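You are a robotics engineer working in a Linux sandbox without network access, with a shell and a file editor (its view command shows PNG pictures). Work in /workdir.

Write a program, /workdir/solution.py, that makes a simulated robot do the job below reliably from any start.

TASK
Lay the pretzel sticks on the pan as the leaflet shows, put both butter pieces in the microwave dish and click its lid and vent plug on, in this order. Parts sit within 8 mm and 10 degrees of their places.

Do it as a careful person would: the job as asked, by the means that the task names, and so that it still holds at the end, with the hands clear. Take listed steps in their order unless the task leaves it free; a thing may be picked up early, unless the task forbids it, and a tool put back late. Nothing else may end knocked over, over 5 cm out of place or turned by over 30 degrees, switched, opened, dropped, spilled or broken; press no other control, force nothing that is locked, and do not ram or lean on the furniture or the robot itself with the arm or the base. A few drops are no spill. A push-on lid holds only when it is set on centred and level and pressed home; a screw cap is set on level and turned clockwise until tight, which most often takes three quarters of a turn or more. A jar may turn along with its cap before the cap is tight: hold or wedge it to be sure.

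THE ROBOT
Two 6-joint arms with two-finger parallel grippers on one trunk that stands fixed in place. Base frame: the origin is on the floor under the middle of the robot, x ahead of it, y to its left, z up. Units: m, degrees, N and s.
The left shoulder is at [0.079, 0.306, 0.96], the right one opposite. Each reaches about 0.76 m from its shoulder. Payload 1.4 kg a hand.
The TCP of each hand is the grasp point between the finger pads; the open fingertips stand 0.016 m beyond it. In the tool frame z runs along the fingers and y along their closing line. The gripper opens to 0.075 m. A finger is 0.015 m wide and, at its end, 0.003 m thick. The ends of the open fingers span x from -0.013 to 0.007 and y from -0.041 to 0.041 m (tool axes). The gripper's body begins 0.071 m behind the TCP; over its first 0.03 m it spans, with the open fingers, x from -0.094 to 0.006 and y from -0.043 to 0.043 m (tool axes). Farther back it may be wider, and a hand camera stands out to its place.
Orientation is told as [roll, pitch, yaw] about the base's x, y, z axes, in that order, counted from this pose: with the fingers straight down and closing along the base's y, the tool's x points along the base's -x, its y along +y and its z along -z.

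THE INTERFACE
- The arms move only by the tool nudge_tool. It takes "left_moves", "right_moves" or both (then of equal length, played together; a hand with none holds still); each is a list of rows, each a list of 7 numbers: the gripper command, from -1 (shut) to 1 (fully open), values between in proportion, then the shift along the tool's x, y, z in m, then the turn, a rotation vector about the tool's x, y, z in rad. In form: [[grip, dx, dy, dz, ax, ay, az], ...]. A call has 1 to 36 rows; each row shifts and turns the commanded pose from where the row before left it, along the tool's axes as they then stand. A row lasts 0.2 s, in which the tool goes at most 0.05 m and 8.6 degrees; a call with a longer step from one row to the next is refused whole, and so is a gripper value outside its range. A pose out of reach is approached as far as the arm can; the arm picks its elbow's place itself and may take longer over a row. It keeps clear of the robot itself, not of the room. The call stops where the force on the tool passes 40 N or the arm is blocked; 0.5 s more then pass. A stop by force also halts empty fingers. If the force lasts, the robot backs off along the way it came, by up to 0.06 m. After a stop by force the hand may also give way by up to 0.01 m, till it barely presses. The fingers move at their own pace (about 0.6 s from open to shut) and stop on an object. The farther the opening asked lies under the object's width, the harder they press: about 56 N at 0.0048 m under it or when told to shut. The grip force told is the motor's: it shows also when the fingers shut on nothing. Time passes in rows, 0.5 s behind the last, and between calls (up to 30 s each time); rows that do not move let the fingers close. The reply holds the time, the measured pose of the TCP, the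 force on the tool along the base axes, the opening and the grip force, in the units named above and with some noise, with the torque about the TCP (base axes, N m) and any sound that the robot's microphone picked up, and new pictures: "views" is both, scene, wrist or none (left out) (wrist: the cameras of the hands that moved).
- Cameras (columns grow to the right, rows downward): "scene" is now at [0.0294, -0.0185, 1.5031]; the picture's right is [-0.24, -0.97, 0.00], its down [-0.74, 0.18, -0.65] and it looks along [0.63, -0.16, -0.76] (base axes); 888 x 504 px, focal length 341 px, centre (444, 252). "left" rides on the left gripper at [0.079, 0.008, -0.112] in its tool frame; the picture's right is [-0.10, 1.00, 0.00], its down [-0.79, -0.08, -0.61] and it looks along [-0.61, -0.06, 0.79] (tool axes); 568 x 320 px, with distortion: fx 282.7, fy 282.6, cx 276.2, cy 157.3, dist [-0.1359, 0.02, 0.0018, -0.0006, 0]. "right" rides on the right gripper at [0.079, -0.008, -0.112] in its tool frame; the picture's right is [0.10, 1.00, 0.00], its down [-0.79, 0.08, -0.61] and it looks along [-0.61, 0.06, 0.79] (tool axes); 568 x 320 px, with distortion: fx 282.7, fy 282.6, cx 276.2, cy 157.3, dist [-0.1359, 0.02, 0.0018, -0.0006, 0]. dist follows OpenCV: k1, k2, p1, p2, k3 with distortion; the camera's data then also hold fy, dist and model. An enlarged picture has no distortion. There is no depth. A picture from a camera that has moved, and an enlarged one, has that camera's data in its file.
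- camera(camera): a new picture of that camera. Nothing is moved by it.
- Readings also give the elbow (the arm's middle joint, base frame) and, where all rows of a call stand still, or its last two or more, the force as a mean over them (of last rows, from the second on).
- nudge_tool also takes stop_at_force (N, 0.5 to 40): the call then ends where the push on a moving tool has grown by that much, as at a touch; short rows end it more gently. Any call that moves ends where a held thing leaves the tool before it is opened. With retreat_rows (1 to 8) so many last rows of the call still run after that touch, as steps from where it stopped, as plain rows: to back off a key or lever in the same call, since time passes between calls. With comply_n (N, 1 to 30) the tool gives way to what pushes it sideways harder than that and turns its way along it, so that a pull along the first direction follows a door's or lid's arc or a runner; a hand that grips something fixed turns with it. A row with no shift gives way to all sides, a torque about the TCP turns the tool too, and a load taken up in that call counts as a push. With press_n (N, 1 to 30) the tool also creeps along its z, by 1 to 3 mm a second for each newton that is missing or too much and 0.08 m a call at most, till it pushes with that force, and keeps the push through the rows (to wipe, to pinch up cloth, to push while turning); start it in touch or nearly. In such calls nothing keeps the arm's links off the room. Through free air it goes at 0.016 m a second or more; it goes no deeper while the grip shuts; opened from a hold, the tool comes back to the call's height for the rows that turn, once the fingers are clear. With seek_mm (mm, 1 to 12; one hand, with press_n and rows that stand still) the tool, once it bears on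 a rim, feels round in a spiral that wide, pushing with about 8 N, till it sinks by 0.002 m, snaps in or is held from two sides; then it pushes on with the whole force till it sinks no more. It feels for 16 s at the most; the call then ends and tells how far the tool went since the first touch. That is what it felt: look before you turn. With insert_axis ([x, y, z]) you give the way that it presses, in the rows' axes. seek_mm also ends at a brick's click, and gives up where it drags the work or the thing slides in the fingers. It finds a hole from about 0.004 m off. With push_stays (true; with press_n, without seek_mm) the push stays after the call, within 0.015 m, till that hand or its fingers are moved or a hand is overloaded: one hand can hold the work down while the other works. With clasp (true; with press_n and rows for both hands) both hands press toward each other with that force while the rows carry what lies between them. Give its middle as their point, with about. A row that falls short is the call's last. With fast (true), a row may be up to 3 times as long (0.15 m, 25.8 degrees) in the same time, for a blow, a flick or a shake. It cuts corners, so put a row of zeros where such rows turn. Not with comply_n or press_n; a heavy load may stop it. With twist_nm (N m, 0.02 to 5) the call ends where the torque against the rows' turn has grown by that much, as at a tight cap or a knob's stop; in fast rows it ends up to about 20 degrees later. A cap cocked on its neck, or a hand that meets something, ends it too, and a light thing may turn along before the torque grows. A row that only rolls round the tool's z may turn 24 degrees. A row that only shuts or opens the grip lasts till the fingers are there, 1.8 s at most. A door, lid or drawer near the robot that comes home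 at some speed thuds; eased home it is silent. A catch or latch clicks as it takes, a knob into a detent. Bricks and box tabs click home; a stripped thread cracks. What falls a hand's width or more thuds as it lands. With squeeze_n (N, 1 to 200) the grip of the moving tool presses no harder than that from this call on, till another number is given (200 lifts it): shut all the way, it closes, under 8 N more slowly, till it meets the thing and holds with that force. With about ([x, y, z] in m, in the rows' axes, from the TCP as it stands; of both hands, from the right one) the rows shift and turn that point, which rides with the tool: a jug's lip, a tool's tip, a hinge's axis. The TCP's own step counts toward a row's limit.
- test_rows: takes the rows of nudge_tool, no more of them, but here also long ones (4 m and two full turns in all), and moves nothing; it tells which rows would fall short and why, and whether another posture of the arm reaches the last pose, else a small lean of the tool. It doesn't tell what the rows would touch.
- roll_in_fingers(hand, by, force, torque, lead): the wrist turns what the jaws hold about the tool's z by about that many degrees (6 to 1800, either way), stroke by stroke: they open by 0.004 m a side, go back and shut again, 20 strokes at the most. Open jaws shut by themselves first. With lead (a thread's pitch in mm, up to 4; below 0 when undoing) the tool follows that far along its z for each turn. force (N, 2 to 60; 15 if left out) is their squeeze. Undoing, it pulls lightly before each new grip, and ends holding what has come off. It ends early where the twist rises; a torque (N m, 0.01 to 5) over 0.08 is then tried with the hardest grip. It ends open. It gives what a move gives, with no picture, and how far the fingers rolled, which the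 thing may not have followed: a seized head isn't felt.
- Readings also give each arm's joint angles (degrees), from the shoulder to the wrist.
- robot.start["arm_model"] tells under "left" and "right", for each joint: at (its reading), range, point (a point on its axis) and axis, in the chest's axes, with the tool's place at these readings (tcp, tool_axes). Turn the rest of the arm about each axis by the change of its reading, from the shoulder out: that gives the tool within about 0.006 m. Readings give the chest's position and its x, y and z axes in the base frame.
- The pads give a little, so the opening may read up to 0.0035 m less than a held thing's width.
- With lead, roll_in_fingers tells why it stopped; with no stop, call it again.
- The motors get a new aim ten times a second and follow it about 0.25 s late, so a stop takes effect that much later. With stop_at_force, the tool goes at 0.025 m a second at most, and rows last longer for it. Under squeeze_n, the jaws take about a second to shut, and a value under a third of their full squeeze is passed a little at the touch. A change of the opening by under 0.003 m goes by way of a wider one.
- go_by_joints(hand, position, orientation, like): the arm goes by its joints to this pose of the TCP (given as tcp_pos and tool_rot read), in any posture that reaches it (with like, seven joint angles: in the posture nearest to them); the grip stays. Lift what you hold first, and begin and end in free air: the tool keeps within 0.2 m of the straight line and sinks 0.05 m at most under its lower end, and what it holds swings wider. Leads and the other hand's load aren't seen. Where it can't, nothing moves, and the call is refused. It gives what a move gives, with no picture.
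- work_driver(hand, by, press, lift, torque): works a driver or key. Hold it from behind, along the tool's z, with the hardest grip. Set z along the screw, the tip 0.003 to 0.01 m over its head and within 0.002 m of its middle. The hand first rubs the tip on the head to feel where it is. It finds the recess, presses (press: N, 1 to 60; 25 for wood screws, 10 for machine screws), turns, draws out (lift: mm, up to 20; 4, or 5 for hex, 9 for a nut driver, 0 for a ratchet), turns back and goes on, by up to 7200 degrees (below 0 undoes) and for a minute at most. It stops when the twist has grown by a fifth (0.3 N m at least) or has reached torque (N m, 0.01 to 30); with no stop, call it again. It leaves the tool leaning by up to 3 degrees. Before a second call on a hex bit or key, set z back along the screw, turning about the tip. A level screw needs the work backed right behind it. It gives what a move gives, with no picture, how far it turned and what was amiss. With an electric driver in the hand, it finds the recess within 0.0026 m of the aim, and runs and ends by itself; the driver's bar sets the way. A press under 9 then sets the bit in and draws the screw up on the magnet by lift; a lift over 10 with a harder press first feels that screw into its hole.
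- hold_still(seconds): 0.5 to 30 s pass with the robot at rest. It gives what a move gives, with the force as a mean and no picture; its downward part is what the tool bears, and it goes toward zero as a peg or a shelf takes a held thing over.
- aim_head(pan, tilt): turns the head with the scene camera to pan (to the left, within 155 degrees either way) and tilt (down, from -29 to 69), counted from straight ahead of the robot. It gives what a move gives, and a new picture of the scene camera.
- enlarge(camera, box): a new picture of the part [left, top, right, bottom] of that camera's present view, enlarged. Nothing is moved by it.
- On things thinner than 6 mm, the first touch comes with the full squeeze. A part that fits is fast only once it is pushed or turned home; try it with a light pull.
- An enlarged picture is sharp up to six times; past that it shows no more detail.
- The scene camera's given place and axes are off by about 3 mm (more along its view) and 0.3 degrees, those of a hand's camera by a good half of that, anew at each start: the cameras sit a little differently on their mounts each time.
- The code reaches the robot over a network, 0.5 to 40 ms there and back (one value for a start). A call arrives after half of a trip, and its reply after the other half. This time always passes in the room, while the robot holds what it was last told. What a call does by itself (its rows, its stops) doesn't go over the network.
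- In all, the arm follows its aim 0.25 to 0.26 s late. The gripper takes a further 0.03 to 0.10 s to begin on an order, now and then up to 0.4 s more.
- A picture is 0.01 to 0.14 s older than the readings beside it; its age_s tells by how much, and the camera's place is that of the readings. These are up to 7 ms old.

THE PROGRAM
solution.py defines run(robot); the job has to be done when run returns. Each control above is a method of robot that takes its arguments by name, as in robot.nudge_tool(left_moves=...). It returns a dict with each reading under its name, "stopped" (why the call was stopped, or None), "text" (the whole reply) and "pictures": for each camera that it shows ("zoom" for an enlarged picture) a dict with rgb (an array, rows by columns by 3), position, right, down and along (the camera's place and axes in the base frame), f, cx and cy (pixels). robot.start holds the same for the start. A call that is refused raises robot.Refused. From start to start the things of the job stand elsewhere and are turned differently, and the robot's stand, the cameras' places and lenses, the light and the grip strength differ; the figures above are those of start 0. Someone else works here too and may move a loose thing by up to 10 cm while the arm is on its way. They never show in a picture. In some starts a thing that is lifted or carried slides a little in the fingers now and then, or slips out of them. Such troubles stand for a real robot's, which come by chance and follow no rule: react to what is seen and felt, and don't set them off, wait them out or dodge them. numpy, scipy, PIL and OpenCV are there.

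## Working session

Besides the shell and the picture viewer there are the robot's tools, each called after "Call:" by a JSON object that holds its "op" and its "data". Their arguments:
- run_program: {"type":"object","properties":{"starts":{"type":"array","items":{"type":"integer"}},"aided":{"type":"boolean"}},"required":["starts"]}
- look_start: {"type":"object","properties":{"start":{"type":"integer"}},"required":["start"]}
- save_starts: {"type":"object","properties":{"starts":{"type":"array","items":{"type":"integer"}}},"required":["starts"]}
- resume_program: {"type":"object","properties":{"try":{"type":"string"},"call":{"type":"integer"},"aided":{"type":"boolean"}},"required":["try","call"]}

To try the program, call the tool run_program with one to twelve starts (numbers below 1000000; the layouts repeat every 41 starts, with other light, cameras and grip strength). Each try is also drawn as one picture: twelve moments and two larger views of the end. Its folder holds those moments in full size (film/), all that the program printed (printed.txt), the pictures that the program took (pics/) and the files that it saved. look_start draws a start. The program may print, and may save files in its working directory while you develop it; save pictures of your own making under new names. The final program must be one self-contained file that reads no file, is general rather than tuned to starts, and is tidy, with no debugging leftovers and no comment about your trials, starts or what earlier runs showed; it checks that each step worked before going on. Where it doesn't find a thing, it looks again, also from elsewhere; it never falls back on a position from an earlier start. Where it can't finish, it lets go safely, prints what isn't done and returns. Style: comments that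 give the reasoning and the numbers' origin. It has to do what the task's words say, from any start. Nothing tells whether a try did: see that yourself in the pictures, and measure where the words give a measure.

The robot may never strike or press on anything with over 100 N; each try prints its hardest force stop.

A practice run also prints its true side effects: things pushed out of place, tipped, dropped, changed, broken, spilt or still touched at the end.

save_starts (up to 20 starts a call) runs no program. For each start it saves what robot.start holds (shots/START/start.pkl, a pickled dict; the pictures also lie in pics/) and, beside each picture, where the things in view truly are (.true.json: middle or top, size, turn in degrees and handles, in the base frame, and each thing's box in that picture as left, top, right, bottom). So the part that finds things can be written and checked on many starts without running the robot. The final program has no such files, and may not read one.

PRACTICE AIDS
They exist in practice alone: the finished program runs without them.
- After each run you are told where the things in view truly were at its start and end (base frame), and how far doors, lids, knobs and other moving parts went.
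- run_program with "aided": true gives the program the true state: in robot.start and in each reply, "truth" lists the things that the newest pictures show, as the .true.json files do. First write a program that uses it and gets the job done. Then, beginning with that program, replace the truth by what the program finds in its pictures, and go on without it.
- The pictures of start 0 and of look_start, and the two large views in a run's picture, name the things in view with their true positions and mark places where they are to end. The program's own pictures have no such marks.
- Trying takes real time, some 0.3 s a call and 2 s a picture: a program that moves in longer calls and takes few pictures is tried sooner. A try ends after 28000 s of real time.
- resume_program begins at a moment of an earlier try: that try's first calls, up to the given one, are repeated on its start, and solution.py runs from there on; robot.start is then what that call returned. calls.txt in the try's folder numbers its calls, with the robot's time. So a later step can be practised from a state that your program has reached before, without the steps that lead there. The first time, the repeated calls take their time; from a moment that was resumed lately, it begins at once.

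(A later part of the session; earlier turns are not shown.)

```bash
cd /workdir && ls . src dev runs && cat src/10_geometry.py src/20_shapes.py
```

```text
.:
dev
pics
runs
shots
solution.py
src
start0

dev:
base0.py
c1.py
c2.py
c3.py
cal.pkl
col.py
e1.py
e2.py
f1.py
k1.py
kin0.py
med_left.png
med_right.png
mont.py
s2.py
summ.py
vis0.py

runs:
002_start1
004_start25
004_start4
005_start25
006_start4
007_start0
007_start14
007_start17
007_start8
008_start30

src:
10_geometry.py
20_shapes.py
30_estimate.py
40_arm.py
"""Lay the pretzel sticks on the pan, put the butter in the dish, click on its lid and vent plug.

The job runs as a loop: survey the table with the head camera, take the first step that is not
done, do it, survey again.  A slip, a drop or a thing moved by someone else thus needs no special
plan: the next survey shows it.

The arms' readings are off by millimetres and degrees, so the true pose of each hand is estimated.
Edge models of the things are fitted to every picture, and one Kalman filter holds the things'
poses together with the errors of both arms and all cameras.

Units are m, rad and N; a pose is a 4x4 matrix; a twist is (shift, rotation vector) about the
origin of the pose that it changes.
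"""
import itertools
import math

import cv2
import numpy as np
from scipy.spatial.transform import Rotation

MM = 0.001
DEG = math.pi / 180
UP = np.array([0.0, 0.0, 1.0])
inv = np.linalg.inv
norm = np.linalg.norm


class Setback(Exception):
    """A step didn't go as planned; the table has to be looked at again."""


# ---------------------------------------------------------------------------------------------
# Poses
# ---------------------------------------------------------------------------------------------

def turn(rotation_vector):
    return cv2.Rodrigues(np.array(rotation_vector, float))[0]


def frame(position=(0, 0, 0), rotation=np.eye(3)):
    pose = np.eye(4)
    pose[:3, :3], pose[:3, 3] = rotation, position
    return pose


def flat(x, y, z, yaw=0.0):
    return frame((x, y, z), turn((0, 0, yaw)))


def yaw_of(pose):
    return math.atan2(pose[1, 0], pose[0, 0])


def apply(pose, points):
    return np.asarray(points) @ pose[:3, :3].T + pose[:3, 3]


def raised(pose, height):
    return frame(pose[:3, 3] + height * UP, pose[:3, :3])


def twisted(pose, twist):
    return frame(pose[:3, 3] + twist[:3], turn(twist[3:]) @ pose[:3, :3])


def twist_to(goal, pose):
    rotation = Rotation.from_matrix(goal[:3, :3] @ pose[:3, :3].T)
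    return np.r_[goal[:3, 3] - pose[:3, 3], rotation.as_rotvec()]


def lever(offset):
    """Matrix that tells a twist about one point as a twist about the point `offset` away."""
    x, y, z = offset
    matrix = np.eye(6)
    matrix[:3, 3:] = [[0, z, -y], [-z, 0, x], [y, -x, 0]]
    return matrix


def axes_of(pose):
    """Matrix that turns a twist from the pose's own axes into the base's."""
    return np.kron(np.eye(2), pose[:3, :3])


def spread(mm, degrees):
    """Standard deviations of a twist, from three (or one) lengths and three (or one) angles."""
    return np.r_[np.broadcast_to(mm, 3) * MM, np.broadcast_to(degrees, 3) * DEG]


def unit(vectors):
    return vectors / (norm(vectors, axis=-1, keepdims=True) + 1e-12)


class Box:
    """A box with edges rounded by `radius`: the one solid used for clearance and occlusion."""

    def __init__(self, pose, half, radius=0.0):
        self.pose, self.half, self.radius = pose, np.array(half, float), radius

    @staticmethod
    def between(low, high):
        return Box(frame(np.add(low, high) / 2), np.abs(np.subtract(high, low)) / 2)

    def at(self, pose):
        return Box(pose @ self.pose, self.half, self.radius)

    def local(self, points):
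        return (points - self.pose[:3, 3]) @ self.pose[:3, :3]

    def distance(self, points):
        beyond = np.abs(self.local(points)) - self.half
        return norm(np.maximum(beyond, 0), axis=-1) + np.minimum(beyond.max(-1), 0) - self.radius

    def hides(self, points, eye):
        start = self.local(eye)
        ray = self.local(points) - start + 1e-12
        half = self.half + self.radius
        a, b = (-half - start) / ray, (half - start) / ray
        enter, leave = np.minimum(a, b).max(1), np.maximum(a, b).min(1)
        return (enter < leave) & (enter < 1) & (leave > 0)

    def grid(self, step):
        """Points throughout the box (without its rounding), at most `step` apart."""
        ticks = [np.linspace(-h, h, 1 + math.ceil(2 * h / step)) for h in self.half]
        return apply(self.pose, np.stack(np.meshgrid(*ticks), -1).reshape(-1, 3))
# ---------------------------------------------------------------------------------------------
# The things.  Their sizes are measured on the parts, in enlarged pictures.
# ---------------------------------------------------------------------------------------------

TABLE = 0.725                       # height of the table top
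STICK_RADIUS = 0.0115               # a stick's axis lies this far above what it rests on
FLUTE_PITCH = 0.041
PAN_FLOOR = 0.003
BUTTER_HALF = 0.016                 # half the side of the square cross-section
DISH_FLOOR, DISH_RIM = 0.002, 0.046
DIVIDER = 0.030                     # from the dish's middle, along its x axis
LID_TOP, LID_PLATE = 0.010, 0.003   # the plate's top face over the lid's foot; its thickness
KNOB_RADIUS, KNOB_TOP = 0.016, 0.015
HEAD_RADIUS, HEAD_HALF = 0.011, 0.0065
STEM_RADIUS, STEM_LENGTH = 0.005, 0.010

# How an edge shows: where the thing's own colour ends, as any step, as a step down or up in
# brightness going outward, or as a thin bright line.
OUTLINE, CREASE, BRIGHT, DARK, LINE = range(5)


def edge_rows(points, along, outward, look):
    """Edge points as rows: place (3), direction (3), outward direction (3), look."""
    columns = [np.broadcast_to(part, np.shape(points)) for part in (points, along, outward)]
    return np.hstack(columns + [np.full((len(points), 1), look)])


def straight(a, b, outward, look, step=0.004):
    a, b = np.array(a, float), np.array(b, float)
    count = max(2, int(norm(b - a) / step))
    return edge_rows(a + np.outer((np.arange(count) + 0.5) / count, b - a), unit(b - a), outward, look)


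def rectangle(half_x, half_y, z, corner, look, step=0.005):
    """A level rectangle without its corners, which are rounded."""
    x, y = half_x - corner, half_y - corner
    return np.vstack([side for s in (-1, 1) for side in (
        straight((-x, s * half_y, z), (x, s * half_y, z), (0, s, 0), look, step),
        straight((s * half_x, -y, z), (s * half_x, y, z), (s, 0, 0), look, step * 0.6))])


def circle(radius, z, look, count=40):
    angles = np.arange(count) * 2 * math.pi / count
    outward = np.c_[np.cos(angles), np.sin(angles), np.zeros(count)]
    return edge_rows(radius * outward + z * UP, np.cross(UP, outward), outward, look)


def box_edges(box, eye, step=0.004, creases=True):
    """An edge is outline if one of its two faces is turned to the eye, a crease if both are."""
    eye, axes, rows = box.local(eye), np.eye(3), []
    for i, j, k in ((0, 1, 2), (1, 2, 0), (2, 0, 1)):
        for a, b in itertools.product((-1, 1), repeat=2):
            facing = int(a * eye[i] > box.half[i]) + int(b * eye[j] > box.half[j])
            if facing == 1 or (facing == 2 and creases):
                outward = a * axes[i] + b * axes[j]
                middle, reach = box.pose[:3, 3] + outward * box.half, 0.92 * axes[k] * box.half
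                rows.append(straight(middle - reach, middle + reach, outward,
                                     OUTLINE if facing == 1 else CREASE, step))
    return np.vstack(rows)


def cylinder_edges(radius, low, high, chamfer, eye):
    """Outline of a chamfered cylinder about z: in each direction across the view, its farthest point."""
    view = unit(eye - (low + high) / 2 * UP)
    across = unit(np.cross(view, UP + 1e-6))
    angles = (np.arange(48) + 0.5) * math.pi / 24
    outward = np.outer(np.cos(angles), across) + np.outer(np.sin(angles), np.cross(view, across))
    outward += view * radius / norm(eye)            # the rays that graze it fan out from the eye
    end = np.abs(outward[:, 2]) > norm(outward[:, :2], axis=1)
    z = np.where(outward[:, 2] > 0, high - chamfer * ~end, low + chamfer * ~end)
    points = unit(outward * (1, 1, 0)) * (radius - chamfer * end)[:, None] + np.outer(z, UP)
    sides = [straight(s * radius * across + (low + chamfer) * UP, s * radius * across + (high - chamfer) * UP,
                      s * across, OUTLINE, 0.0018) for s in (-1, 1)]
    return np.vstack([edge_rows(points, np.cross(view, outward), outward, OUTLINE)] + sides)


def walls(half_x, half_y, thickness, height):
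    return [wall for s in (-1, 1) for wall in (
        Box.between((-half_x, s * half_y, 0), (half_x, s * (half_y - thickness), height)),
        Box.between((s * half_x, -half_y, 0), (s * (half_x - thickness), half_y, height)))]


class Thing:
    """A thing with its estimated pose; x runs along its long side.

    colour: (log R/G, log G/B) with the pan's grey as zero; tint: how far that varies over it.
    roughness: how far the fitted pose may be off because the edge model is not exact, in
    mm across the view, mm along the view and degrees.
    """
    name, colour, tint, solids = "", (0.0, 0.0), 0.06, ()
    roughness = (0.15, 0.3, 0.12)
    opaque = True
    weight = 0.0

    def __init__(self, pose):
        self.pose = pose            # in the base frame, or in the tool frame while held
        self.holder = None

    @property
    def place(self):
        return self.pose if self.holder is None else self.holder.pose @ self.pose

    @property
    def centre(self):
        return self.place[:3, 3]

    def boxes(self):
        place = self.place
        return [solid.at(place) for solid in self.solids]

    def edges(self, eye):
        return box_edges(self.solids[0], eye)


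class Pan(Thing):
    name, tint = "pan", 0.09
    ridges = (np.arange(6) - 2.5) * FLUTE_PITCH
    solids = ([Box.between((-0.15, -0.088, 0), (0.15, 0.088, PAN_FLOOR))] + walls(0.1525, 0.091, 0.006, 0.018)
              + [Box.between((x - 0.003, -0.085, 0), (x + 0.003, 0.085, 0.013)) for x in ridges])
    lines = np.vstack([rectangle(0.1542, 0.0928, 0.0174, 0.02, OUTLINE, 0.006)] + [
        straight((x + s * 0.0022, -0.07, 0.0132), (x + s * 0.0022, 0.07, 0.0132), (s, 0, 0), BRIGHT, 0.012)
        for x in ridges for s in (-1, 1)])

    def edges(self, eye):
        return self.lines

    def flute(self, number):
        """Pose of a stick that lies in flute 0 to 6."""
        return self.place @ flat((number - 3) * FLUTE_PITCH, 0, PAN_FLOOR + STICK_RADIUS, math.pi / 2)


class Dish(Thing):
    name, colour, tint, opaque = "dish", (0.07, 0.09), 0.09, False
    roughness = (0.25, 0.6, 0.25)
    solids = [Box.between((-0.103, -0.036, 0), (0.103, 0.036, DISH_FLOOR))] + walls(0.103, 0.036, 0.002, DISH_RIM)
    divider = np.vstack([straight((DIVIDER + s * 0.002, -0.016, 0.009), (DIVIDER + s * 0.002, 0.016, 0.009),
                                  (s, 0, 0), BRIGHT, 0.003) for s in (-1, 1)])
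    rim = rectangle(0.1023, 0.0353, DISH_RIM - 0.0004, 0.008, LINE, 0.004)

    def edges(self, eye):
        foot = rectangle(0.1025, 0.0355, 0.001, 0.008, OUTLINE)
        foot = foot[((eye - foot[:, :3]) * foot[:, 6:9]).sum(1) > 0]
        return np.vstack([self.rim, foot])


class DoughBoard(Thing):
    name, colour, tint = "dough board", (0.11, 0.17), 0.13
    roughness = (0.6, 1.5, 0.4)
    solids = [Box.between((-0.1675, -0.09, 0), (0.1675, 0.09, 0.014))]

    def edges(self, eye):
        return rectangle(0.167, 0.0895, 0.0135, 0.008, BRIGHT, 0.007)


class ButterBoard(Thing):
    name, colour = "butter board", (0.02, 0.03)
    roughness = (0.4, 1.0, 0.4)
    solids = [Box.between((-0.1175, -0.029, 0), (0.1175, 0.029, 0.006))]

    def edges(self, eye):
        return box_edges(self.solids[0], eye, 0.005, creases=False)


class PlugRest(Thing):
    name = "plug rest"
    solids = [Box.between((-0.02, -0.02, 0), (0.02, 0.02, 0.013))]


class Stick(Thing):
    """A rope of dough: round, but lumpy by about a millimetre."""
    roughness = (0.7, 6.0, 2.0)
    solids = [Box(frame(), (0.060, 0, 0), 0.0125)]
    width, squeeze, weight = 0.024, 14, 0.5

    def edges(self, eye):
        half, radius = self.solids[0].half[0], self.solids[0].radius
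        across = unit(np.cross(eye, (1, 0, 0)))
        angles, rows = np.linspace(-1.3, 1.3, 11), []
        for s in (-1, 1):
            end = np.array([s * half, 0, 0])
            rows.append(straight(s * radius * across - end, s * radius * across + end, s * across, OUTLINE))
            view = unit(eye - end)
            outward = np.outer(np.cos(angles), s * np.cross(across, view)) + np.outer(np.sin(angles), across)
            rows.append(edge_rows(end + radius * outward, np.cross(view, outward), outward, OUTLINE))
        return np.vstack(rows)


class SaltedStick(Stick):
    name, colour, tint = "salted stick", (0.09, 0.19), 0.06


class RyeStick(Stick):
    name, colour, tint = "rye stick", (0.19, 0.29), 0.06


class Butter(Thing):
    colour, tint = (0.09, 0.38), 0.08
    roughness = (0.25, 1.0, 0.5)
    width, squeeze = 2 * BUTTER_HALF, 20


class WholeButter(Butter):
    name, weight = "whole butter stick", 1.1
    solids = [Box(frame(), (0.06, BUTTER_HALF, BUTTER_HALF))]
    bay = -0.035                    # middle of the long bay, along the dish


class HalfButter(Butter):
    name, weight = "half butter stick", 0.55
    solids = [Box(frame(), (0.03, BUTTER_HALF, BUTTER_HALF))]
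    bay = 0.0655


class Lid(Thing):
    """The origin is the middle of the plate's top face, under the knob."""
    name, colour, tint = "lid", (-0.6, -0.36), 0.25
    plate = Box.between((-0.106, -0.039, -LID_PLATE), (0.106, 0.039, 0))
    solids = [Box.between((-0.106, -0.039, -LID_TOP), (0.106, 0.039, 0)),
              Box.between((-0.014, -0.014, 0), (0.014, 0.014, KNOB_TOP))]
    width, squeeze, weight = 2 * KNOB_RADIUS, 40, 0.5

    def edges(self, eye):
        return np.vstack([box_edges(self.plate, eye, creases=False), circle(0.0055, KNOB_TOP, DARK, 24)])


class Plug(Thing):
    """The origin is the middle of the head; the stem points along -z."""
    name, colour, tint = "vent plug", (0.02, 0.05), 0.07
    roughness = (0.15, 1.5, 2.0)
    head = Box(frame(), (0.005, 0.005, 0.0005), 0.006)
    solids = [head, Box(frame((0, 0, -HEAD_HALF - STEM_LENGTH / 2)), (0, 0, 0), STEM_RADIUS)]
    width, squeeze = 2 * HEAD_RADIUS, 30

    def edges(self, eye):
        head = cylinder_edges(HEAD_RADIUS, -HEAD_HALF, HEAD_HALF, 0.0012, eye)
        stem = cylinder_edges(STEM_RADIUS, -HEAD_HALF - STEM_LENGTH, -HEAD_HALF, 0.0012, eye)

        def covered(rows, radius, low, high):
            ray = unit(rows[:, :3] - eye)
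            points = rows[:, None, :3] + np.linspace(-0.03, 0.03, 61)[None, :, None] * ray[:, None]
            return ((norm(points[..., :2], axis=2) < radius + 0.0005)
                    & (points[..., 2] > low - 0.0005) & (points[..., 2] < high + 0.0005)).any(1)

        return np.vstack([head[~covered(head, STEM_RADIUS, -HEAD_HALF - STEM_LENGTH, -HEAD_HALF)],
                          stem[~covered(stem, HEAD_RADIUS, -HEAD_HALF, HEAD_HALF)]])


# A finger is a wedge.  From the tip back, in the tool frame: z, x of its slanted edge, thickness.
# Its straight edge, on the camera's side, runs at FINGER_BACK.
FINGER = np.array([(16, -7, 4.0), (10, -11.5, 5.2), (2, -17.5, 6.5), (-8, -24, 8.4), (-18, -30, 11.8),
                   (-30, -37, 17.0), (-45, -55, 22.5), (-60, -88, 25.0)]) * MM
FINGER_BACK = 0.005
TIP = FINGER[0, 0]


class Fingers(Thing):
    """The fingers as their own camera sees them; that tells how the camera sits on its mount."""
    roughness = (0.15, 0.5, 1.0)

    def edges(self, eye):
        rows = []
        for s in (-1, 1):
            face = s * self.holder.gap / 2
            inner = [(FINGER_BACK - MM, face, TIP)] + [(x, face, z) for z, x, _ in FINGER[:5]]
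            outer = [(FINGER_BACK, face + s * thickness, z) for z, _, thickness in FINGER[:5]]
            for line, outward in ((inner, (-1, -s, 1)), (outer, (0, s, 0))):
                rows += [straight(a, b, outward, DARK, 0.0015) for a, b in zip(line, line[1:])]
        return np.vstack(rows)


def furniture(front, left):
    """The fixed obstacles, placed from the table's front left corner; each is 1 cm oversize."""
    spans = [((0.295, -0.335, 1.02), (0.9, -2.0, 1.12)),        # the shelf that overhangs the table
             ((0.040, -0.975, TABLE), (0.31, -1.6, 0.785)),     # the rack to the right, with its slats
             ((0.205, -0.980, TABLE), (0.29, -1.6, 0.860)),     # its gabled boards: shoulders
             ((0.205, -1.020, TABLE), (0.29, -1.6, 0.950))]     # and peaks
    return [Box.between(low, high).at(flat(front, left, 0)) for low, high in spans]
```

```bash
cd /workdir && cat src/30_estimate.py
```

```text
# ---------------------------------------------------------------------------------------------
# Pictures, edge fitting and the filter
# ---------------------------------------------------------------------------------------------

def tones(rgb):
    """(log G, log R/G, log G/B).  Shade changes only the first, a colour cast shifts the others."""
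    logs = np.log(np.asarray(rgb, np.float32) + 8)      # the 8 keeps grain in dark pixels small
    return np.stack([logs[..., 1], logs[..., 0] - logs[..., 1], logs[..., 1] - logs[..., 2]], -1)


def likeness(chroma, colour, tint):
    return np.exp(-0.5 * (((chroma - np.float32(colour)) / np.float32(tint)) ** 2).sum(-1))


def given_pose(picture):
    axes = np.c_[picture["right"], picture["down"], picture["along"]]
    return frame(picture["position"], Rotation.from_matrix(axes).as_matrix())


class View:
    """A picture and the camera (the head or an arm, unmoved since) that took it."""

    def __init__(self, picture, camera):
        self.camera, self.given = camera, given_pose(picture)
        self.rgb = cv2.GaussianBlur(np.asarray(picture["rgb"], np.float32), (0, 0), 0.7)
        self.focal = np.array([picture["f"], picture.get("fy", picture["f"])])
        self.middle = np.array([picture["cx"], picture["cy"]]) - 0.5    # arrays count pixel centres
        self.distortion = picture.get("dist", np.zeros(5))
        self.refresh()
        self.free = np.ones(self.rgb.shape[:2], np.float32)
        for corners in camera.blinds():
            hull = cv2.convexHull(self.project(corners).round().astype(np.int32))
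            cv2.fillConvexPoly(self.free, hull, 0)
        margin = 1 + 2 * int(self.focal[0] * 0.012)                     # 1.5 mm at the fingertips
        self.free = cv2.erode(self.free, np.ones((margin, margin)))

    def refresh(self):
        self.pose = self.camera.eye(self.given)
        self.eye = self.pose[:3, 3]

    def project(self, points):
        local = (np.asarray(points) - self.eye) @ self.pose[:3, :3]
        x, y = np.moveaxis(np.clip(local[..., :2] / np.maximum(local[..., 2:], MM), -2, 2), -1, 0)
        k1, k2, p1, p2, k3 = self.distortion
        r2 = x * x + y * y
        gain = 1 + r2 * (k1 + r2 * (k2 + r2 * k3))
        return np.stack([x * gain + 2 * p1 * x * y + p2 * (r2 + 2 * x * x),
                         y * gain + 2 * p2 * x * y + p1 * (r2 + 2 * y * y)], -1) * self.focal + self.middle

    @staticmethod
    def sample(image, pixels):
        """Values at a two-dimensional array of pixels; NaN outside the picture."""
        pixels = pixels.astype(np.float32)
        return cv2.remap(image, pixels[..., 0], pixels[..., 1], cv2.INTER_LINEAR,
                         borderMode=cv2.BORDER_CONSTANT, borderValue=(math.nan,) * 3)

    def slide(self, point, height):
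        """The point at that height which shows in the same pixel."""
        return self.eye + (point - self.eye) * (height - self.eye[2]) / (point[2] - self.eye[2])


def match_edges(view, thing, looks, pixels, normals, window):
    """Search across each model edge for the real one: (offset in pixels, weight, was it in view)."""
    reach = math.ceil(2.5 * window) + 4
    offsets = np.arange(-reach, reach + 0.1, 0.5)
    line = pixels[:, None] + offsets[None, :, None] * normals[:, None]
    along = (normals[:, ::-1] * (1, -1))[:, None]
    profile = sum(view.sample(view.rgb, line + k * along) for k in (-1.5, 0, 1.5)) / 3
    free = np.isfinite(profile[..., 0])
    if not isinstance(thing, Fingers):
        free &= view.sample(view.free, line) > 0.5
    profile = np.nan_to_num(profile)

    def at(values, shift):
        return values[:, 6 + shift:values.shape[1] - 6 + shift]

    # Steps count relative to the local brightness.  Shadows make steps in brightness alone, so
    # steps in colour count double.
    level = (profile[..., 1] * free).sum(1, keepdims=True) / (free.sum(1, keepdims=True) + 1) + 15
    step = (at(profile, -2) - at(profile, 2)) / level[..., None]
    drop = step.mean(2)
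    change = np.sqrt(drop ** 2 + 4 * ((step - drop[..., None]) ** 2).sum(2))
    grey = profile.mean(2)
    ridge = (2 * at(grey, 0) - at(grey, -4) - at(grey, 4)) / level
    looks = looks[:, None]
    strength = np.maximum(np.select([looks == BRIGHT, looks == DARK, looks == LINE], [drop, -drop, ridge], change), 0)
    own = likeness(tones(profile)[..., 1:] - view.camera.cast, thing.colour, thing.tint)
    trust = np.where(looks == OUTLINE, np.sqrt(at(own, -5)) * (1 - 0.7 * at(own, 5)), 1)
    trust = trust * at(free, -5) * at(free, 5) * strength ** 2 / (strength ** 2 + np.where(looks == OUTLINE, 0.08, 0.04) ** 2)

    before, here, after = strength[:, :-2], strength[:, 1:-1], strength[:, 2:]
    peak = (here >= before) & (here > after)
    exact = offsets[7:-7] + np.clip(0.25 * (before - after) / np.minimum(before - 2 * here + after, -1e-9), -0.5, 0.5)
    score = peak * trust[:, 1:-1] * np.exp(-0.5 * (exact / window) ** 2)
    best = np.arange(len(pixels)), score.argmax(1)
    centre = len(offsets) // 2
    return exact[best], score[best], free[:, centre - 5] & free[:, centre + 5]


class Fit:
    """A thing's edge model fitted to a view, starting at `start` with the covariance `prior`.

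    twist: from the start to the fitted pose; information: what the edges alone tell of it;
    seen: how many edge points were in view; quality: their mean weight, 0 to 1.
    """

    def __init__(self, view, thing, start, prior, screens=()):
        values, vectors = np.linalg.eigh(prior)
        root = vectors * np.sqrt(np.maximum(values, 0))
        self.twist, self.information, self.pull = np.zeros(6), np.zeros((6, 6)), np.zeros(6)
        self.pose, self.seen, self.quality, self.surprise = start, 0, 0.0, 0.0
        scale = view.focal[0] / norm(start[:3, 3] - view.eye)
        finest = max(1.0, 1.6 * thing.roughness[0] * MM * scale)
        window, rounds_left = None, 3
        while rounds_left:
            edges = thing.edges(apply(inv(self.pose), view.eye))
            points = apply(self.pose, edges[:, :3])
            shown = np.ones(len(edges), bool)
            for screen in screens:
                shown &= ~screen.hides(points, view.eye)
            if shown.sum() < 8:
                self.seen, self.quality = 0, 0.0
                return
            edges, points, rotation = edges[shown], points[shown], self.pose[:3, :3]
            pixels = view.project(points)
            flow = np.stack([view.project(points + 1e-5 * axis) - pixels for axis in np.eye(3)], 2) / 1e-5
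            along, outward = (np.einsum("nij,nj->ni", flow, edges[:, k:k + 3] @ rotation.T) for k in (3, 6))
            normals = unit(along)[:, ::-1] * (1, -1)
            normals *= np.where((normals * outward).sum(1) < 0, -1, 1)[:, None]
            push = np.einsum("ni,nij->nj", normals, flow)
            slope = np.hstack([push, np.cross(points - self.pose[:3, 3], push)])
            # The search begins as wide as the pose is uncertain and narrows round by round.
            if window is None:
                window = np.clip(1.3 * np.median(norm(slope @ root, axis=1)), 2 * finest, 22)
            offset, weight, in_view = match_edges(view, thing, edges[:, 9], pixels, normals, window)
            self.seen = int(in_view.sum())
            self.quality = weight[in_view].sum() / max(self.seen, 1)
            if window > 4 * finest and isinstance(thing, Pan):
                weight = weight * (edges[:, 9] == OUTLINE)      # one ridge looks like the next
            weighted = slope * (weight / window ** 2)[:, None]
            self.information = slope.T @ weighted
            self.pull = weighted.T @ (offset + slope @ self.twist)
            whitened = np.linalg.solve(root.T @ self.information @ root + np.eye(6), root.T @ self.pull)
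            self.twist, self.surprise = root @ whitened, norm(whitened)
            self.pose = twisted(start, self.twist)
            rounds_left -= window <= finest
            window = max(finest, 0.7 * window)


class World:
    """The things on the table, and a Kalman filter over their poses and the robot's errors."""

    def __init__(self):
        self.things, self.fixed, self.corner = [], [], None
        self.slots, self.covariance = {}, np.zeros((0, 0))

    def forget(self, owner):
        if owner in self.slots:
            gone = self.slots.pop(owner)
            self.covariance = np.delete(np.delete(self.covariance, gone, 0), gone, 1)
            self.slots = {key: slot - len(gone) * (slot[0] > gone[0]) for key, slot in self.slots.items()}

    def enter(self, owner, deviations):
        """Start estimating the owner's errors afresh."""
        self.forget(owner)
        slot = self.slots[owner] = len(self.covariance) + np.arange(len(deviations))
        self.covariance = np.pad(self.covariance, (0, len(deviations)))
        self.covariance[slot, slot] = np.square(deviations)

    def loosen(self, thing, deviations):
        """Allow for the thing having shifted by so much."""
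        slot = self.slots[thing]
        self.covariance[slot, slot] += np.square(deviations)

    def fade(self, slot, keep, deviations):
        """Let errors that hold only near one posture decay towards their general spread."""
        self.covariance[slot] *= keep
        self.covariance[:, slot] *= keep
        self.covariance[slot, slot] += (1 - keep ** 2) * np.square(deviations)

    def all(self, kind):
        return [thing for thing in self.things if isinstance(thing, kind)]

    def one(self, kind):
        if not self.all(kind):
            raise Setback(f"the {kind.name} is not to be seen")
        return self.all(kind)[0]

    def screens(self, thing):
        """What may hide parts of the thing."""
        return [box for other in self.things if other is not thing and other.opaque
                and isinstance(other, (Stick, Butter, Lid, Plug)) and norm(other.centre - thing.centre) < 0.3
                for box in other.boxes()]

    def observe(self, view, thing, least_quality=0.3, least_seen=20):
        """Fit the thing in the view and, if it is there, learn from it.  Tells whether it is."""
        view.refresh()
        place = thing.place
        # How each estimated error shifts the thing relative to the camera.
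        effect = np.zeros((6, len(self.covariance)))
        effect[:, self.slots[thing]] = np.eye(6) if thing.holder is None else axes_of(thing.holder.pose)
        if thing.holder is not None:
            effect[:, self.slots[thing.holder]] += thing.holder.effect_on_tool(place[:3, 3])
        effect[:, self.slots[view.camera]] -= view.camera.effect_on_view(view, place[:3, 3])
        across, deep, angle = np.hypot(thing.roughness, view.camera.roughness)
        ray = unit(place[:3, 3] - view.eye)
        noise = np.diag(spread(across, (angle, angle, angle / 3)) ** 2)
        noise[:3, :3] += np.outer(ray, ray) * (deep * MM) ** 2
        shared = self.covariance @ effect.T
        prior = effect @ shared + noise
        fit = Fit(view, thing, place, prior, self.screens(thing))
        if fit.seen < least_seen or fit.quality < least_quality or fit.surprise > 7:
            return False
        gain = shared @ inv(np.eye(6) + fit.information @ prior)
        self.covariance -= gain @ fit.information @ shared.T
        self.covariance = (self.covariance + self.covariance.T) / 2
        change = gain @ fit.pull
        for owner, slot in self.slots.items():
            if isinstance(owner, Thing):
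                owner.pose = twisted(owner.pose, change[slot])
            else:
                owner.correct(change[slot])
        view.refresh()
        return True


class Head:
    """The scene camera.  From 0.9 m away it only guides the hands' cameras, hence its roughness."""
    roughness = (1.2, 12.0, 1.5)

    def __init__(self, robot, world):
        self.robot, self.error, self.cast = robot, np.zeros(6), np.zeros(2)
        world.enter(self, spread((3.5, 3, 5), 0.3))     # the stated error of its mount

    def correct(self, change):
        self.error += change

    def eye(self, given):
        return twisted(given, self.error)

    def effect_on_view(self, view, point):
        return lever(point - view.eye)

    def blinds(self):
        return []

    def aim(self, pan, tilt):
        self.wide = View(self.robot.aim_head(pan=pan, tilt=tilt)["pictures"]["scene"], self)

    def zoom(self, points):
        """An enlarged view that holds these points."""
        self.wide.refresh()
        pixels = np.clip(self.wide.project(points), 0, np.array(self.wide.rgb.shape[1::-1]) - 1)
        box = [int(value) for value in (*pixels.min(0), *pixels.max(0) + 1)]
        return View(self.robot.enlarge(camera="scene", box=box)["pictures"]["zoom"], self)
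```

```bash
cd /workdir && cat src/40_arm.py; cat dev/summ.py dev/base0.py dev/mont.py
```

```text
# ---------------------------------------------------------------------------------------------
# The arms
# ---------------------------------------------------------------------------------------------

FINGERS_DOWN = np.diag([-1.0, 1.0, -1.0])
FULL_GAP = 0.075

# robot.start["arm_model"], turned to the posture SQUARE (upper arm upright, forearm level,
# fingers down) and told from the first joint's axis at shoulder height.
SQUARE = np.array([0, 0, 90, 90, 90, 0]) * DEG
PIVOTS = np.array([(0, 0, 0), (0.02, 0, 0), (0.02, 0, 0.264), (0.265, 0, 0.324), (0.265, 0, 0.25), (0.265, 0, 0.25)])
SQUARE_TOOL = frame((0.221, 0, 0.0837), FINGERS_DOWN)
WRIST = apply(inv(SQUARE_TOOL), PIVOTS[4])              # where the last two axes meet, tool frame
UPPER_ARM, FOREARM, WRIST_DROP = norm(np.diff(PIVOTS[1:5], axis=0), axis=1)
ELBOW_STRAIGHT = math.atan2(0.06, 0.245)                # the forearm is cranked
JOINT_RANGE = np.array([(-148, 173), (-88, 118), (2, 175), (-88, 88), (2, 178), (-118, 118)]) * DEG

STIFFNESS = np.array([80, 80, 80, 10, 10, 10])          # N m per rad that a joint trails its command
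FRICTION_LAG = np.array([0.18, 0.72, 0.3, 0.2, 0.22, 0.27]) * DEG   # how far it trails in free air

# The errors of an arm that are estimated, and their spread before anything is seen: 2 to 6
# degrees in all, mostly in the wrist.
OFFSET, PLAY, SAG, LOCAL, BASE, MOUNT = (slice(6 * k, 6 * k + 6) for k in range(6))
LOCAL_SPREAD = np.array([0.08, 0.1, 0.1, 0.15, 0.15, 0.15]) * DEG
ARM_SPREAD = np.r_[np.array([0.5, 1.0, 1.2, 2.5, 2.0, 2.0]) * DEG,      # the joints' zeros
                   np.array([0.05, 0.03, 0.03, 0.05, 0.06, 0.06]) * DEG,    # play, taken up by moving
                   np.array([0, 0.3, 0.3, 0.15, 0.1, 0]) * DEG,         # give under the hand's weight
                   LOCAL_SPREAD,                                        # the rest, valid near one posture
                   spread(4, 0.7),                                      # the arm's seat on the trunk
                   spread(1.8, 0.18)]                                   # the camera's seat on the hand
USUAL_PLAY = np.array([-0.13, -0.02, 0, -0.03, -0.07, 0]) * DEG


def tool_pose(position, pitch=0.0, yaw=0.0, roll=0.0):
    """A pose of the tool; with pitch above zero the fingers point away from the camera's side."""
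    return frame(position, turn((0, 0, yaw)) @ turn((0, -pitch, 0)) @ turn((roll, 0, 0)) @ FINGERS_DOWN)


def tool_angles(pose):
    """(pitch, yaw, roll) as tool_pose takes them."""
    m = pose[:3, :3] @ FINGERS_DOWN
    return np.array([math.asin(np.clip(m[2, 0], -1, 1)), math.atan2(m[1, 0], m[0, 0]), math.atan2(m[2, 1], m[2, 2])])


def between(start, goal, shares):
    """Poses on the way.  Blending the angles keeps the yaw from swinging through the wrist's stop."""
    a, b = tool_angles(start), tool_angles(goal)
    return [tool_pose(start[:3, 3] + s * (goal[:3, 3] - start[:3, 3]), *(a + s * (b - a))) for s in shares]


class Arm:
    """One arm with its camera.  `pose` is the tool's estimated true pose; all goals are true poses."""
    roughness = (0.15, 0.15, 0.05)

    def __init__(self, robot, world, name):
        self.robot, self.world, self.name = robot, world, name
        side = self.side = 1 if name == "left" else -1
        self.seat = frame((0.06, 0.3 * side, robot.start["chest position"][2]))
        self.axes = np.array([(0, 0, -side), (0, 1, 0), (0, 1, 0), (0, 1, 0), (side, 0, 0), (0, 0, side)], float)
        self.errors, self.cast = np.zeros(len(ARM_SPREAD)), np.zeros(2)
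        self.errors[PLAY] = USUAL_PLAY
        world.enter(self, ARM_SPREAD)
        self.play = np.zeros(6)                 # -1 to 1: which way each joint has last moved
        self.lag = np.array([-FRICTION_LAG, FRICTION_LAG])      # going down, going up; adapts
        self.joints, self.held, self.opening = None, None, FULL_GAP
        self.read(robot.start)
        self.command = self.reading
        self.mount = inv(self.reading) @ given_pose(robot.start["pictures"][name])
        # Beside the table's front, where the arm hides nothing of it from the head.
        self.park = tool_pose((0.2, 0.5 * side, 0.98), 10 * DEG, 25 * DEG * side)

    # Kinematics

    def chain(self, joints, seat):
        """Points on the joints' axes, the axes, and the tool's pose."""
        pose, points, axes = seat, [], []
        for pivot, axis, angle in zip(PIVOTS, self.axes, joints - SQUARE):
            points.append(apply(pose, pivot))
            axes.append(pose[:3, :3] @ axis)
            rotation = turn(axis * angle)
            pose = pose @ frame(pivot - rotation @ pivot, rotation)
        return np.array(points), np.array(axes), pose @ SQUARE_TOOL

    @staticmethod
    def jacobian(points, axes, tool):
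        return np.vstack([np.cross(axes, tool[:3, 3] - points).T, axes.T])

    def posture(self, pose):
        """The true joint angles for a pose, elbow up, or None if it is out of reach."""
        local = self.unseat @ pose
        x, y, z = apply(local, WRIST)
        azimuth = math.atan2(y, x)
        m = turn((0, 0, -azimuth)) @ local[:3, :3] @ FINGERS_DOWN
        nod, swing, spin = math.atan2(m[0, 2], m[2, 2]), math.asin(-m[1, 2]), math.atan2(m[1, 0], m[1, 1])
        out = math.hypot(x, y) + WRIST_DROP * math.sin(nod) - PIVOTS[1, 0]
        high = z + WRIST_DROP * math.cos(nod)
        cosine = (out ** 2 + high ** 2 - UPPER_ARM ** 2 - FOREARM ** 2) / (2 * UPPER_ARM * FOREARM)
        if abs(cosine) > math.cos(5 * DEG):
            return None
        bend = math.acos(cosine)
        shoulder = math.atan2(out, high) - math.atan2(FOREARM * math.sin(bend), UPPER_ARM + FOREARM * cosine)
        elbow = bend + ELBOW_STRAIGHT
        return np.array([-self.side * azimuth, shoulder, elbow, nod - shoulder - elbow + math.pi,
                         math.pi / 2 + self.side * swing, self.side * spin])

    def solve(self, pose, margin=1.5 * DEG):
        """The joint readings at which the tool truly has this pose, or None."""
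        posture = self.posture(pose)
        if posture is None:
            return None
        joints = posture - self.bias
        inside = np.all((joints > JOINT_RANGE[:, 0] + margin) & (joints < JOINT_RANGE[:, 1] - margin))
        return joints if inside else None

    # The estimate of the true pose

    def read(self, reply):
        """Take in a reply.  Joint angles come in steps of 0.1 degree; the finer TCP refines them."""
        roll, pitch, yaw = np.array(reply[self.name + "_tool_rot"]) * DEG
        self.reading = tool_pose(reply[self.name + "_tcp_pos"], -pitch, yaw, roll)
        self.gap = reply[self.name + "_finger_gap"]
        self.force = np.array(reply[self.name + "_contact_force"])
        joints = np.delete(reply[self.name + "_joint angles"], 2) * DEG     # the third is a dummy
        points, axes, tool = self.chain(joints, self.seat)
        deviations = spread(0.15, 0.06)
        slope = self.jacobian(points, axes, tool) / deviations[:, None]
        joints += np.linalg.solve(slope.T @ slope + np.eye(6) / (0.04 * DEG) ** 2,
                                  slope.T @ (twist_to(self.reading, tool) / deviations))
        if self.joints is not None:
            keep = math.exp(-norm(joints - self.joints) / (25 * DEG))
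            self.errors[LOCAL] *= keep
            self.world.fade(self.world.slots[self][LOCAL], keep, LOCAL_SPREAD)
        self.joints = joints
        self.correct(0)

    def correct(self, change):
        errors = self.errors = self.errors + change
        seat = twisted(self.seat, errors[BASE])
        points, axes, tool = self.chain(self.joints + errors[OFFSET], seat)
        # The hand's weight bends the long links in step with its lever, and tips the light wrist
        # joints to one end of their play.
        arms = np.cross(axes, apply(tool, (-0.035, 0, -0.135)) - points) @ -UP
        self.load = np.r_[arms[:3] / 0.5, np.tanh(arms[3:] / 0.004)]
        self.bias = errors[OFFSET] + errors[PLAY] * self.play + errors[SAG] * self.load + errors[LOCAL]
        points, axes, self.pose = self.chain(self.joints + self.bias, seat)
        self.slope, self.unseat = self.jacobian(points, axes, self.pose), inv(seat)

    def effect_on_tool(self, point):
        """How the errors move a point that rides with the tool."""
        slope = lever(point - self.pose[:3, 3]) @ self.slope
        return np.hstack([slope, slope * self.play, slope * self.load, slope,
                          lever(point - self.seat[:3, 3]), np.zeros((6, 6))])

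    def effect_on_view(self, view, point):
        effect = self.effect_on_tool(point)
        effect[:, MOUNT] = lever(point - view.eye) @ axes_of(self.pose)
        return effect

    # The camera

    def eye(self, given):
        return self.pose @ twisted(self.mount, self.errors[MOUNT])

    def blinds(self):
        """Corners of the convex pieces of the gripper that stand in the camera's view."""
        pieces = [[(x, y, -0.056) for x in (-0.09, -0.03, 0.012) for y in (-0.06, 0, 0.06)]]
        for s, k in itertools.product((-1, 1), range(len(FINGER) - 1)):
            pieces.append([(x, s * (self.gap / 2 + y), z) for z, slant, thickness in FINGER[k:k + 2]
                           for x in (slant, FINGER_BACK) for y in (0, thickness)])
        pieces.append([(0.012, y, z) for y in (-0.07, 0, 0.07) for z in (-0.06, -0.1)])
        return [apply(self.pose, piece) for piece in pieces]

    def look(self):
        return View(self.robot.camera(camera=self.name)["pictures"][self.name], self)

    def look_closely(self, wide, point, half_width):
        """An enlarged view round a point, `half_width` pixels of the wide view to each side."""
        size = np.array(wide.rgb.shape[1::-1])
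        half = size * half_width / size[0]
        middle = np.clip(wide.project(point), half, size - half)
        box = [int(value) for value in (*middle - half, *middle + half)]
        return View(self.robot.enlarge(camera=self.name, box=box)["pictures"]["zoom"], self)

    # Moving

    def send(self, commands, **options):
        """Play commanded poses (as the motors read them), one a row.  Returns the reply's text."""
        grip, rows, last, text = 2 * self.opening / FULL_GAP - 1, [], self.command, ""
        for command in commands:
            twist = twist_to(inv(last) @ command, np.eye(4))
            parts = max(1, math.ceil(max(norm(twist[:3]) / 0.049, norm(twist[3:]) / (8.5 * DEG))))
            for part in range(parts):
                shift = turn(-twist[3:] * part / parts) @ twist[:3] / parts
                rows.append([float(value) for value in (grip, *shift, *twist[3:] / parts)])
            last = command
        for first in range(0, len(rows), 36):
            reply = self.robot.nudge_tool(**{self.name + "_moves": rows[first:first + 36]}, **options)
            self.read(reply)
            text += reply["text"]
            if reply["stopped"] or "out of reach" in reply["text"]:
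                self.command = self.reading         # the robot has reset its command, too
                raise Setback(f"the {self.name} arm {reply['stopped'] or 'fell short'}")
        self.command = last
        return text

    def follow(self, poses, push=0.0, still=0.06 * DEG, **options):
        """Go through true poses, a row each, bearing down with a force that grows to `push`.

        Friction makes each joint trail its command by a nearly constant angle, so the command
        leads by that much in the way that the joint is going.  The lead is learnt as we go.
        """
        commands, last, before = [], self.joints, self.joints
        lift = self.slope[2] / STIFFNESS            # the lead that makes the tool pull up with 1 N
        weight = self.held.weight if self.held else 0
        way, run = np.zeros(6), np.zeros(6)
        for number, pose in enumerate(poses, 1):
            joints = self.solve(pose)
            if joints is None:
                raise Setback(f"the {self.name} arm can't reach that far")
            step = joints - last
            run = np.where(step * run < -1e-9, step, run + step)    # travel since the last reversal
            way = np.where(np.abs(run) > still, np.sign(run), 0)
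            lead = np.where(way > 0, self.lag[1], np.where(way < 0, self.lag[0], self.lag.mean(0)))
            aim = joints + lead + lift * (weight - push * number / len(poses))
            commands.append(self.chain(aim, self.seat)[2])
            last = joints
        text = self.send(commands + commands[-1:], **options)
        short = last - self.joints
        if not push:
            for row, sign in enumerate((-1, 1)):
                learnt = self.lag[row] + 0.5 * short * (way == sign)
                self.lag[row] = np.clip(learnt, sign * FRICTION_LAG - 0.7 * DEG, sign * FRICTION_LAG + 0.7 * DEG)
        moved = np.where(np.abs(run) > 0.6 * DEG, run, self.joints - before)
        self.play = np.clip(self.play + moved / (0.15 * DEG), -1, 1)
        self.correct(0)
        return text

    def route(self, start, goal, step):
        """A straight way, at most `step` a row (or as much at 0.3 m of lever), easing in and out."""
        length = max(norm(goal[:3, 3] - start[:3, 3]), 0.3 * norm(tool_angles(goal) - tool_angles(start)))
        shares = np.linspace(0, 1, 1 + max(1, math.ceil(1.35 * length / step)))[1:]
        return between(start, goal, 0.3 * shares + 0.7 * shares ** 2 * (3 - 2 * shares))

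    def move(self, goal, step=0.012):
        return self.follow(self.route(self.pose, goal, step))

    def miss(self, goal):
        """How far the tool is off: sideways, or half as much as in height, or 1 mm a degree."""
        off = twist_to(goal, self.pose)
        return max(norm(off[:2]), abs(off[2]) / 1.5, norm(off[3:]) / DEG * MM)

    def settle(self, goal, tolerance, tries=6):
        """The joints stick and slip in steps worth about 1 mm, so aim again until it is near enough."""
        for _ in range(tries):
            if self.miss(goal) < tolerance:
                break
            self.move(goal, 0.006)
        return self.miss(goal) < tolerance

    def grip(self, opening, **options):
        self.opening = opening
        self.send([self.command] * 2, **options)
import json,pickle,glob,collections,numpy as np
def things(s):
    d={}
    for c in ['scene','left','right']:
        for t in json.load(open(f'shots/{s}/pics/000_{c}.true.json'))['things']:
            d[(t['name'],tuple(t['centre']))]=t
    return list(d.values())
if __name__=='__main__':
  names=collections.Counter()
  for s in range(40):
    T=things(s)
    for t in T: names[(t['name'],tuple(t['size']),tuple(k for k in t))]+=1
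  for k,v in sorted(names.items()): print(k[:2],v, len(k[2]))
  for s in range(40):
    T=things(s)
    def f(n):
        return ' '.join('%.3f,%.3f,%.3f/%d%s'%(*t['centre'],t['yaw'],'t%d'%t['tilt'] if t['tilt'] else '') for t in T if t['name']==n)
    print(s,'pan',f('fluted pan'),'board',f('dough board'),'dish',f('microwave dish'),'lid',f('microwave dish lid'),'plug',f('vent plug'),'rest',f('plug rest'))
import numpy as np, cv2, json, pickle
from scipy.spatial.transform import Rotation as Rot
def load(f):
    p=json.load(open(f.replace('.png','.json')))
    p={k:(np.array(v) if isinstance(v,list) else v) for k,v in p.items()}
    p['rgb']=cv2.imread(f)[:,:,::-1].copy(); return p
def proj(p,X):
    d=np.array(X)-p['position']; z=d@p['along']
    return np.stack([p['cx']+p['f']*(d@p['right'])/z,p['cy']+p['f']*(d@p['down'])/z],-1)
def back(p,u,z):
    u=np.array(u,float)
    d=p['along']+(u[...,:1]-p['cx'])/p['f']*p['right']+(u[...,1:]-p['cy'])/p['f']*p['down']
    return p['position']+d*((z-p['position'][2])/d[...,2:])
def ortho(p,c,yaw,z,L,W,res):
    a=np.radians(yaw); ex=np.array([np.cos(a),np.sin(a),0]); ey=np.array([-np.sin(a),np.cos(a),0])
    xs=np.arange(-L/2,L/2+1e-9,res); ys=np.arange(W/2,-W/2-1e-9,-res)
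    X=np.array([c[0],c[1],z])+xs[None,:,None]*ex+ys[:,None,None]*ey
    u=proj(p,X).astype(np.float32)
    im=cv2.remap(p['rgb'],u[...,0],u[...,1],cv2.INTER_CUBIC)[:,:,::-1].copy()
    return im,xs,ys
import cv2,numpy as np,sys
def mont(files,out,cols=2,w=888):
    ims=[]
    for f in files:
        im=cv2.imread(f) if isinstance(f,str) else f
        im=cv2.resize(im,(w,int(round(im.shape[0]*w/im.shape[1]))),interpolation=cv2.INTER_AREA if w<im.shape[1] else cv2.INTER_CUBIC)
        if isinstance(f,str): cv2.putText(im,f.replace('runs/','').replace('pics/','')[-34:],(4,14),0,0.45,(0,255,0),1)
        ims.append(im)
    h=max(i.shape[0] for i in ims)
    ims=[np.pad(i,((0,h-i.shape[0]),(0,0),(0,0))) for i in ims]
    while len(ims)%cols: ims.append(ims[0]*0)
    cv2.imwrite(out,np.vstack([np.hstack(ims[i:i+cols]) for i in range(0,len(ims),cols)]))
if __name__=='__main__':
    mont(sys.argv[4:],sys.argv[1],int(sys.argv[2]),int(sys.argv[3]))
```

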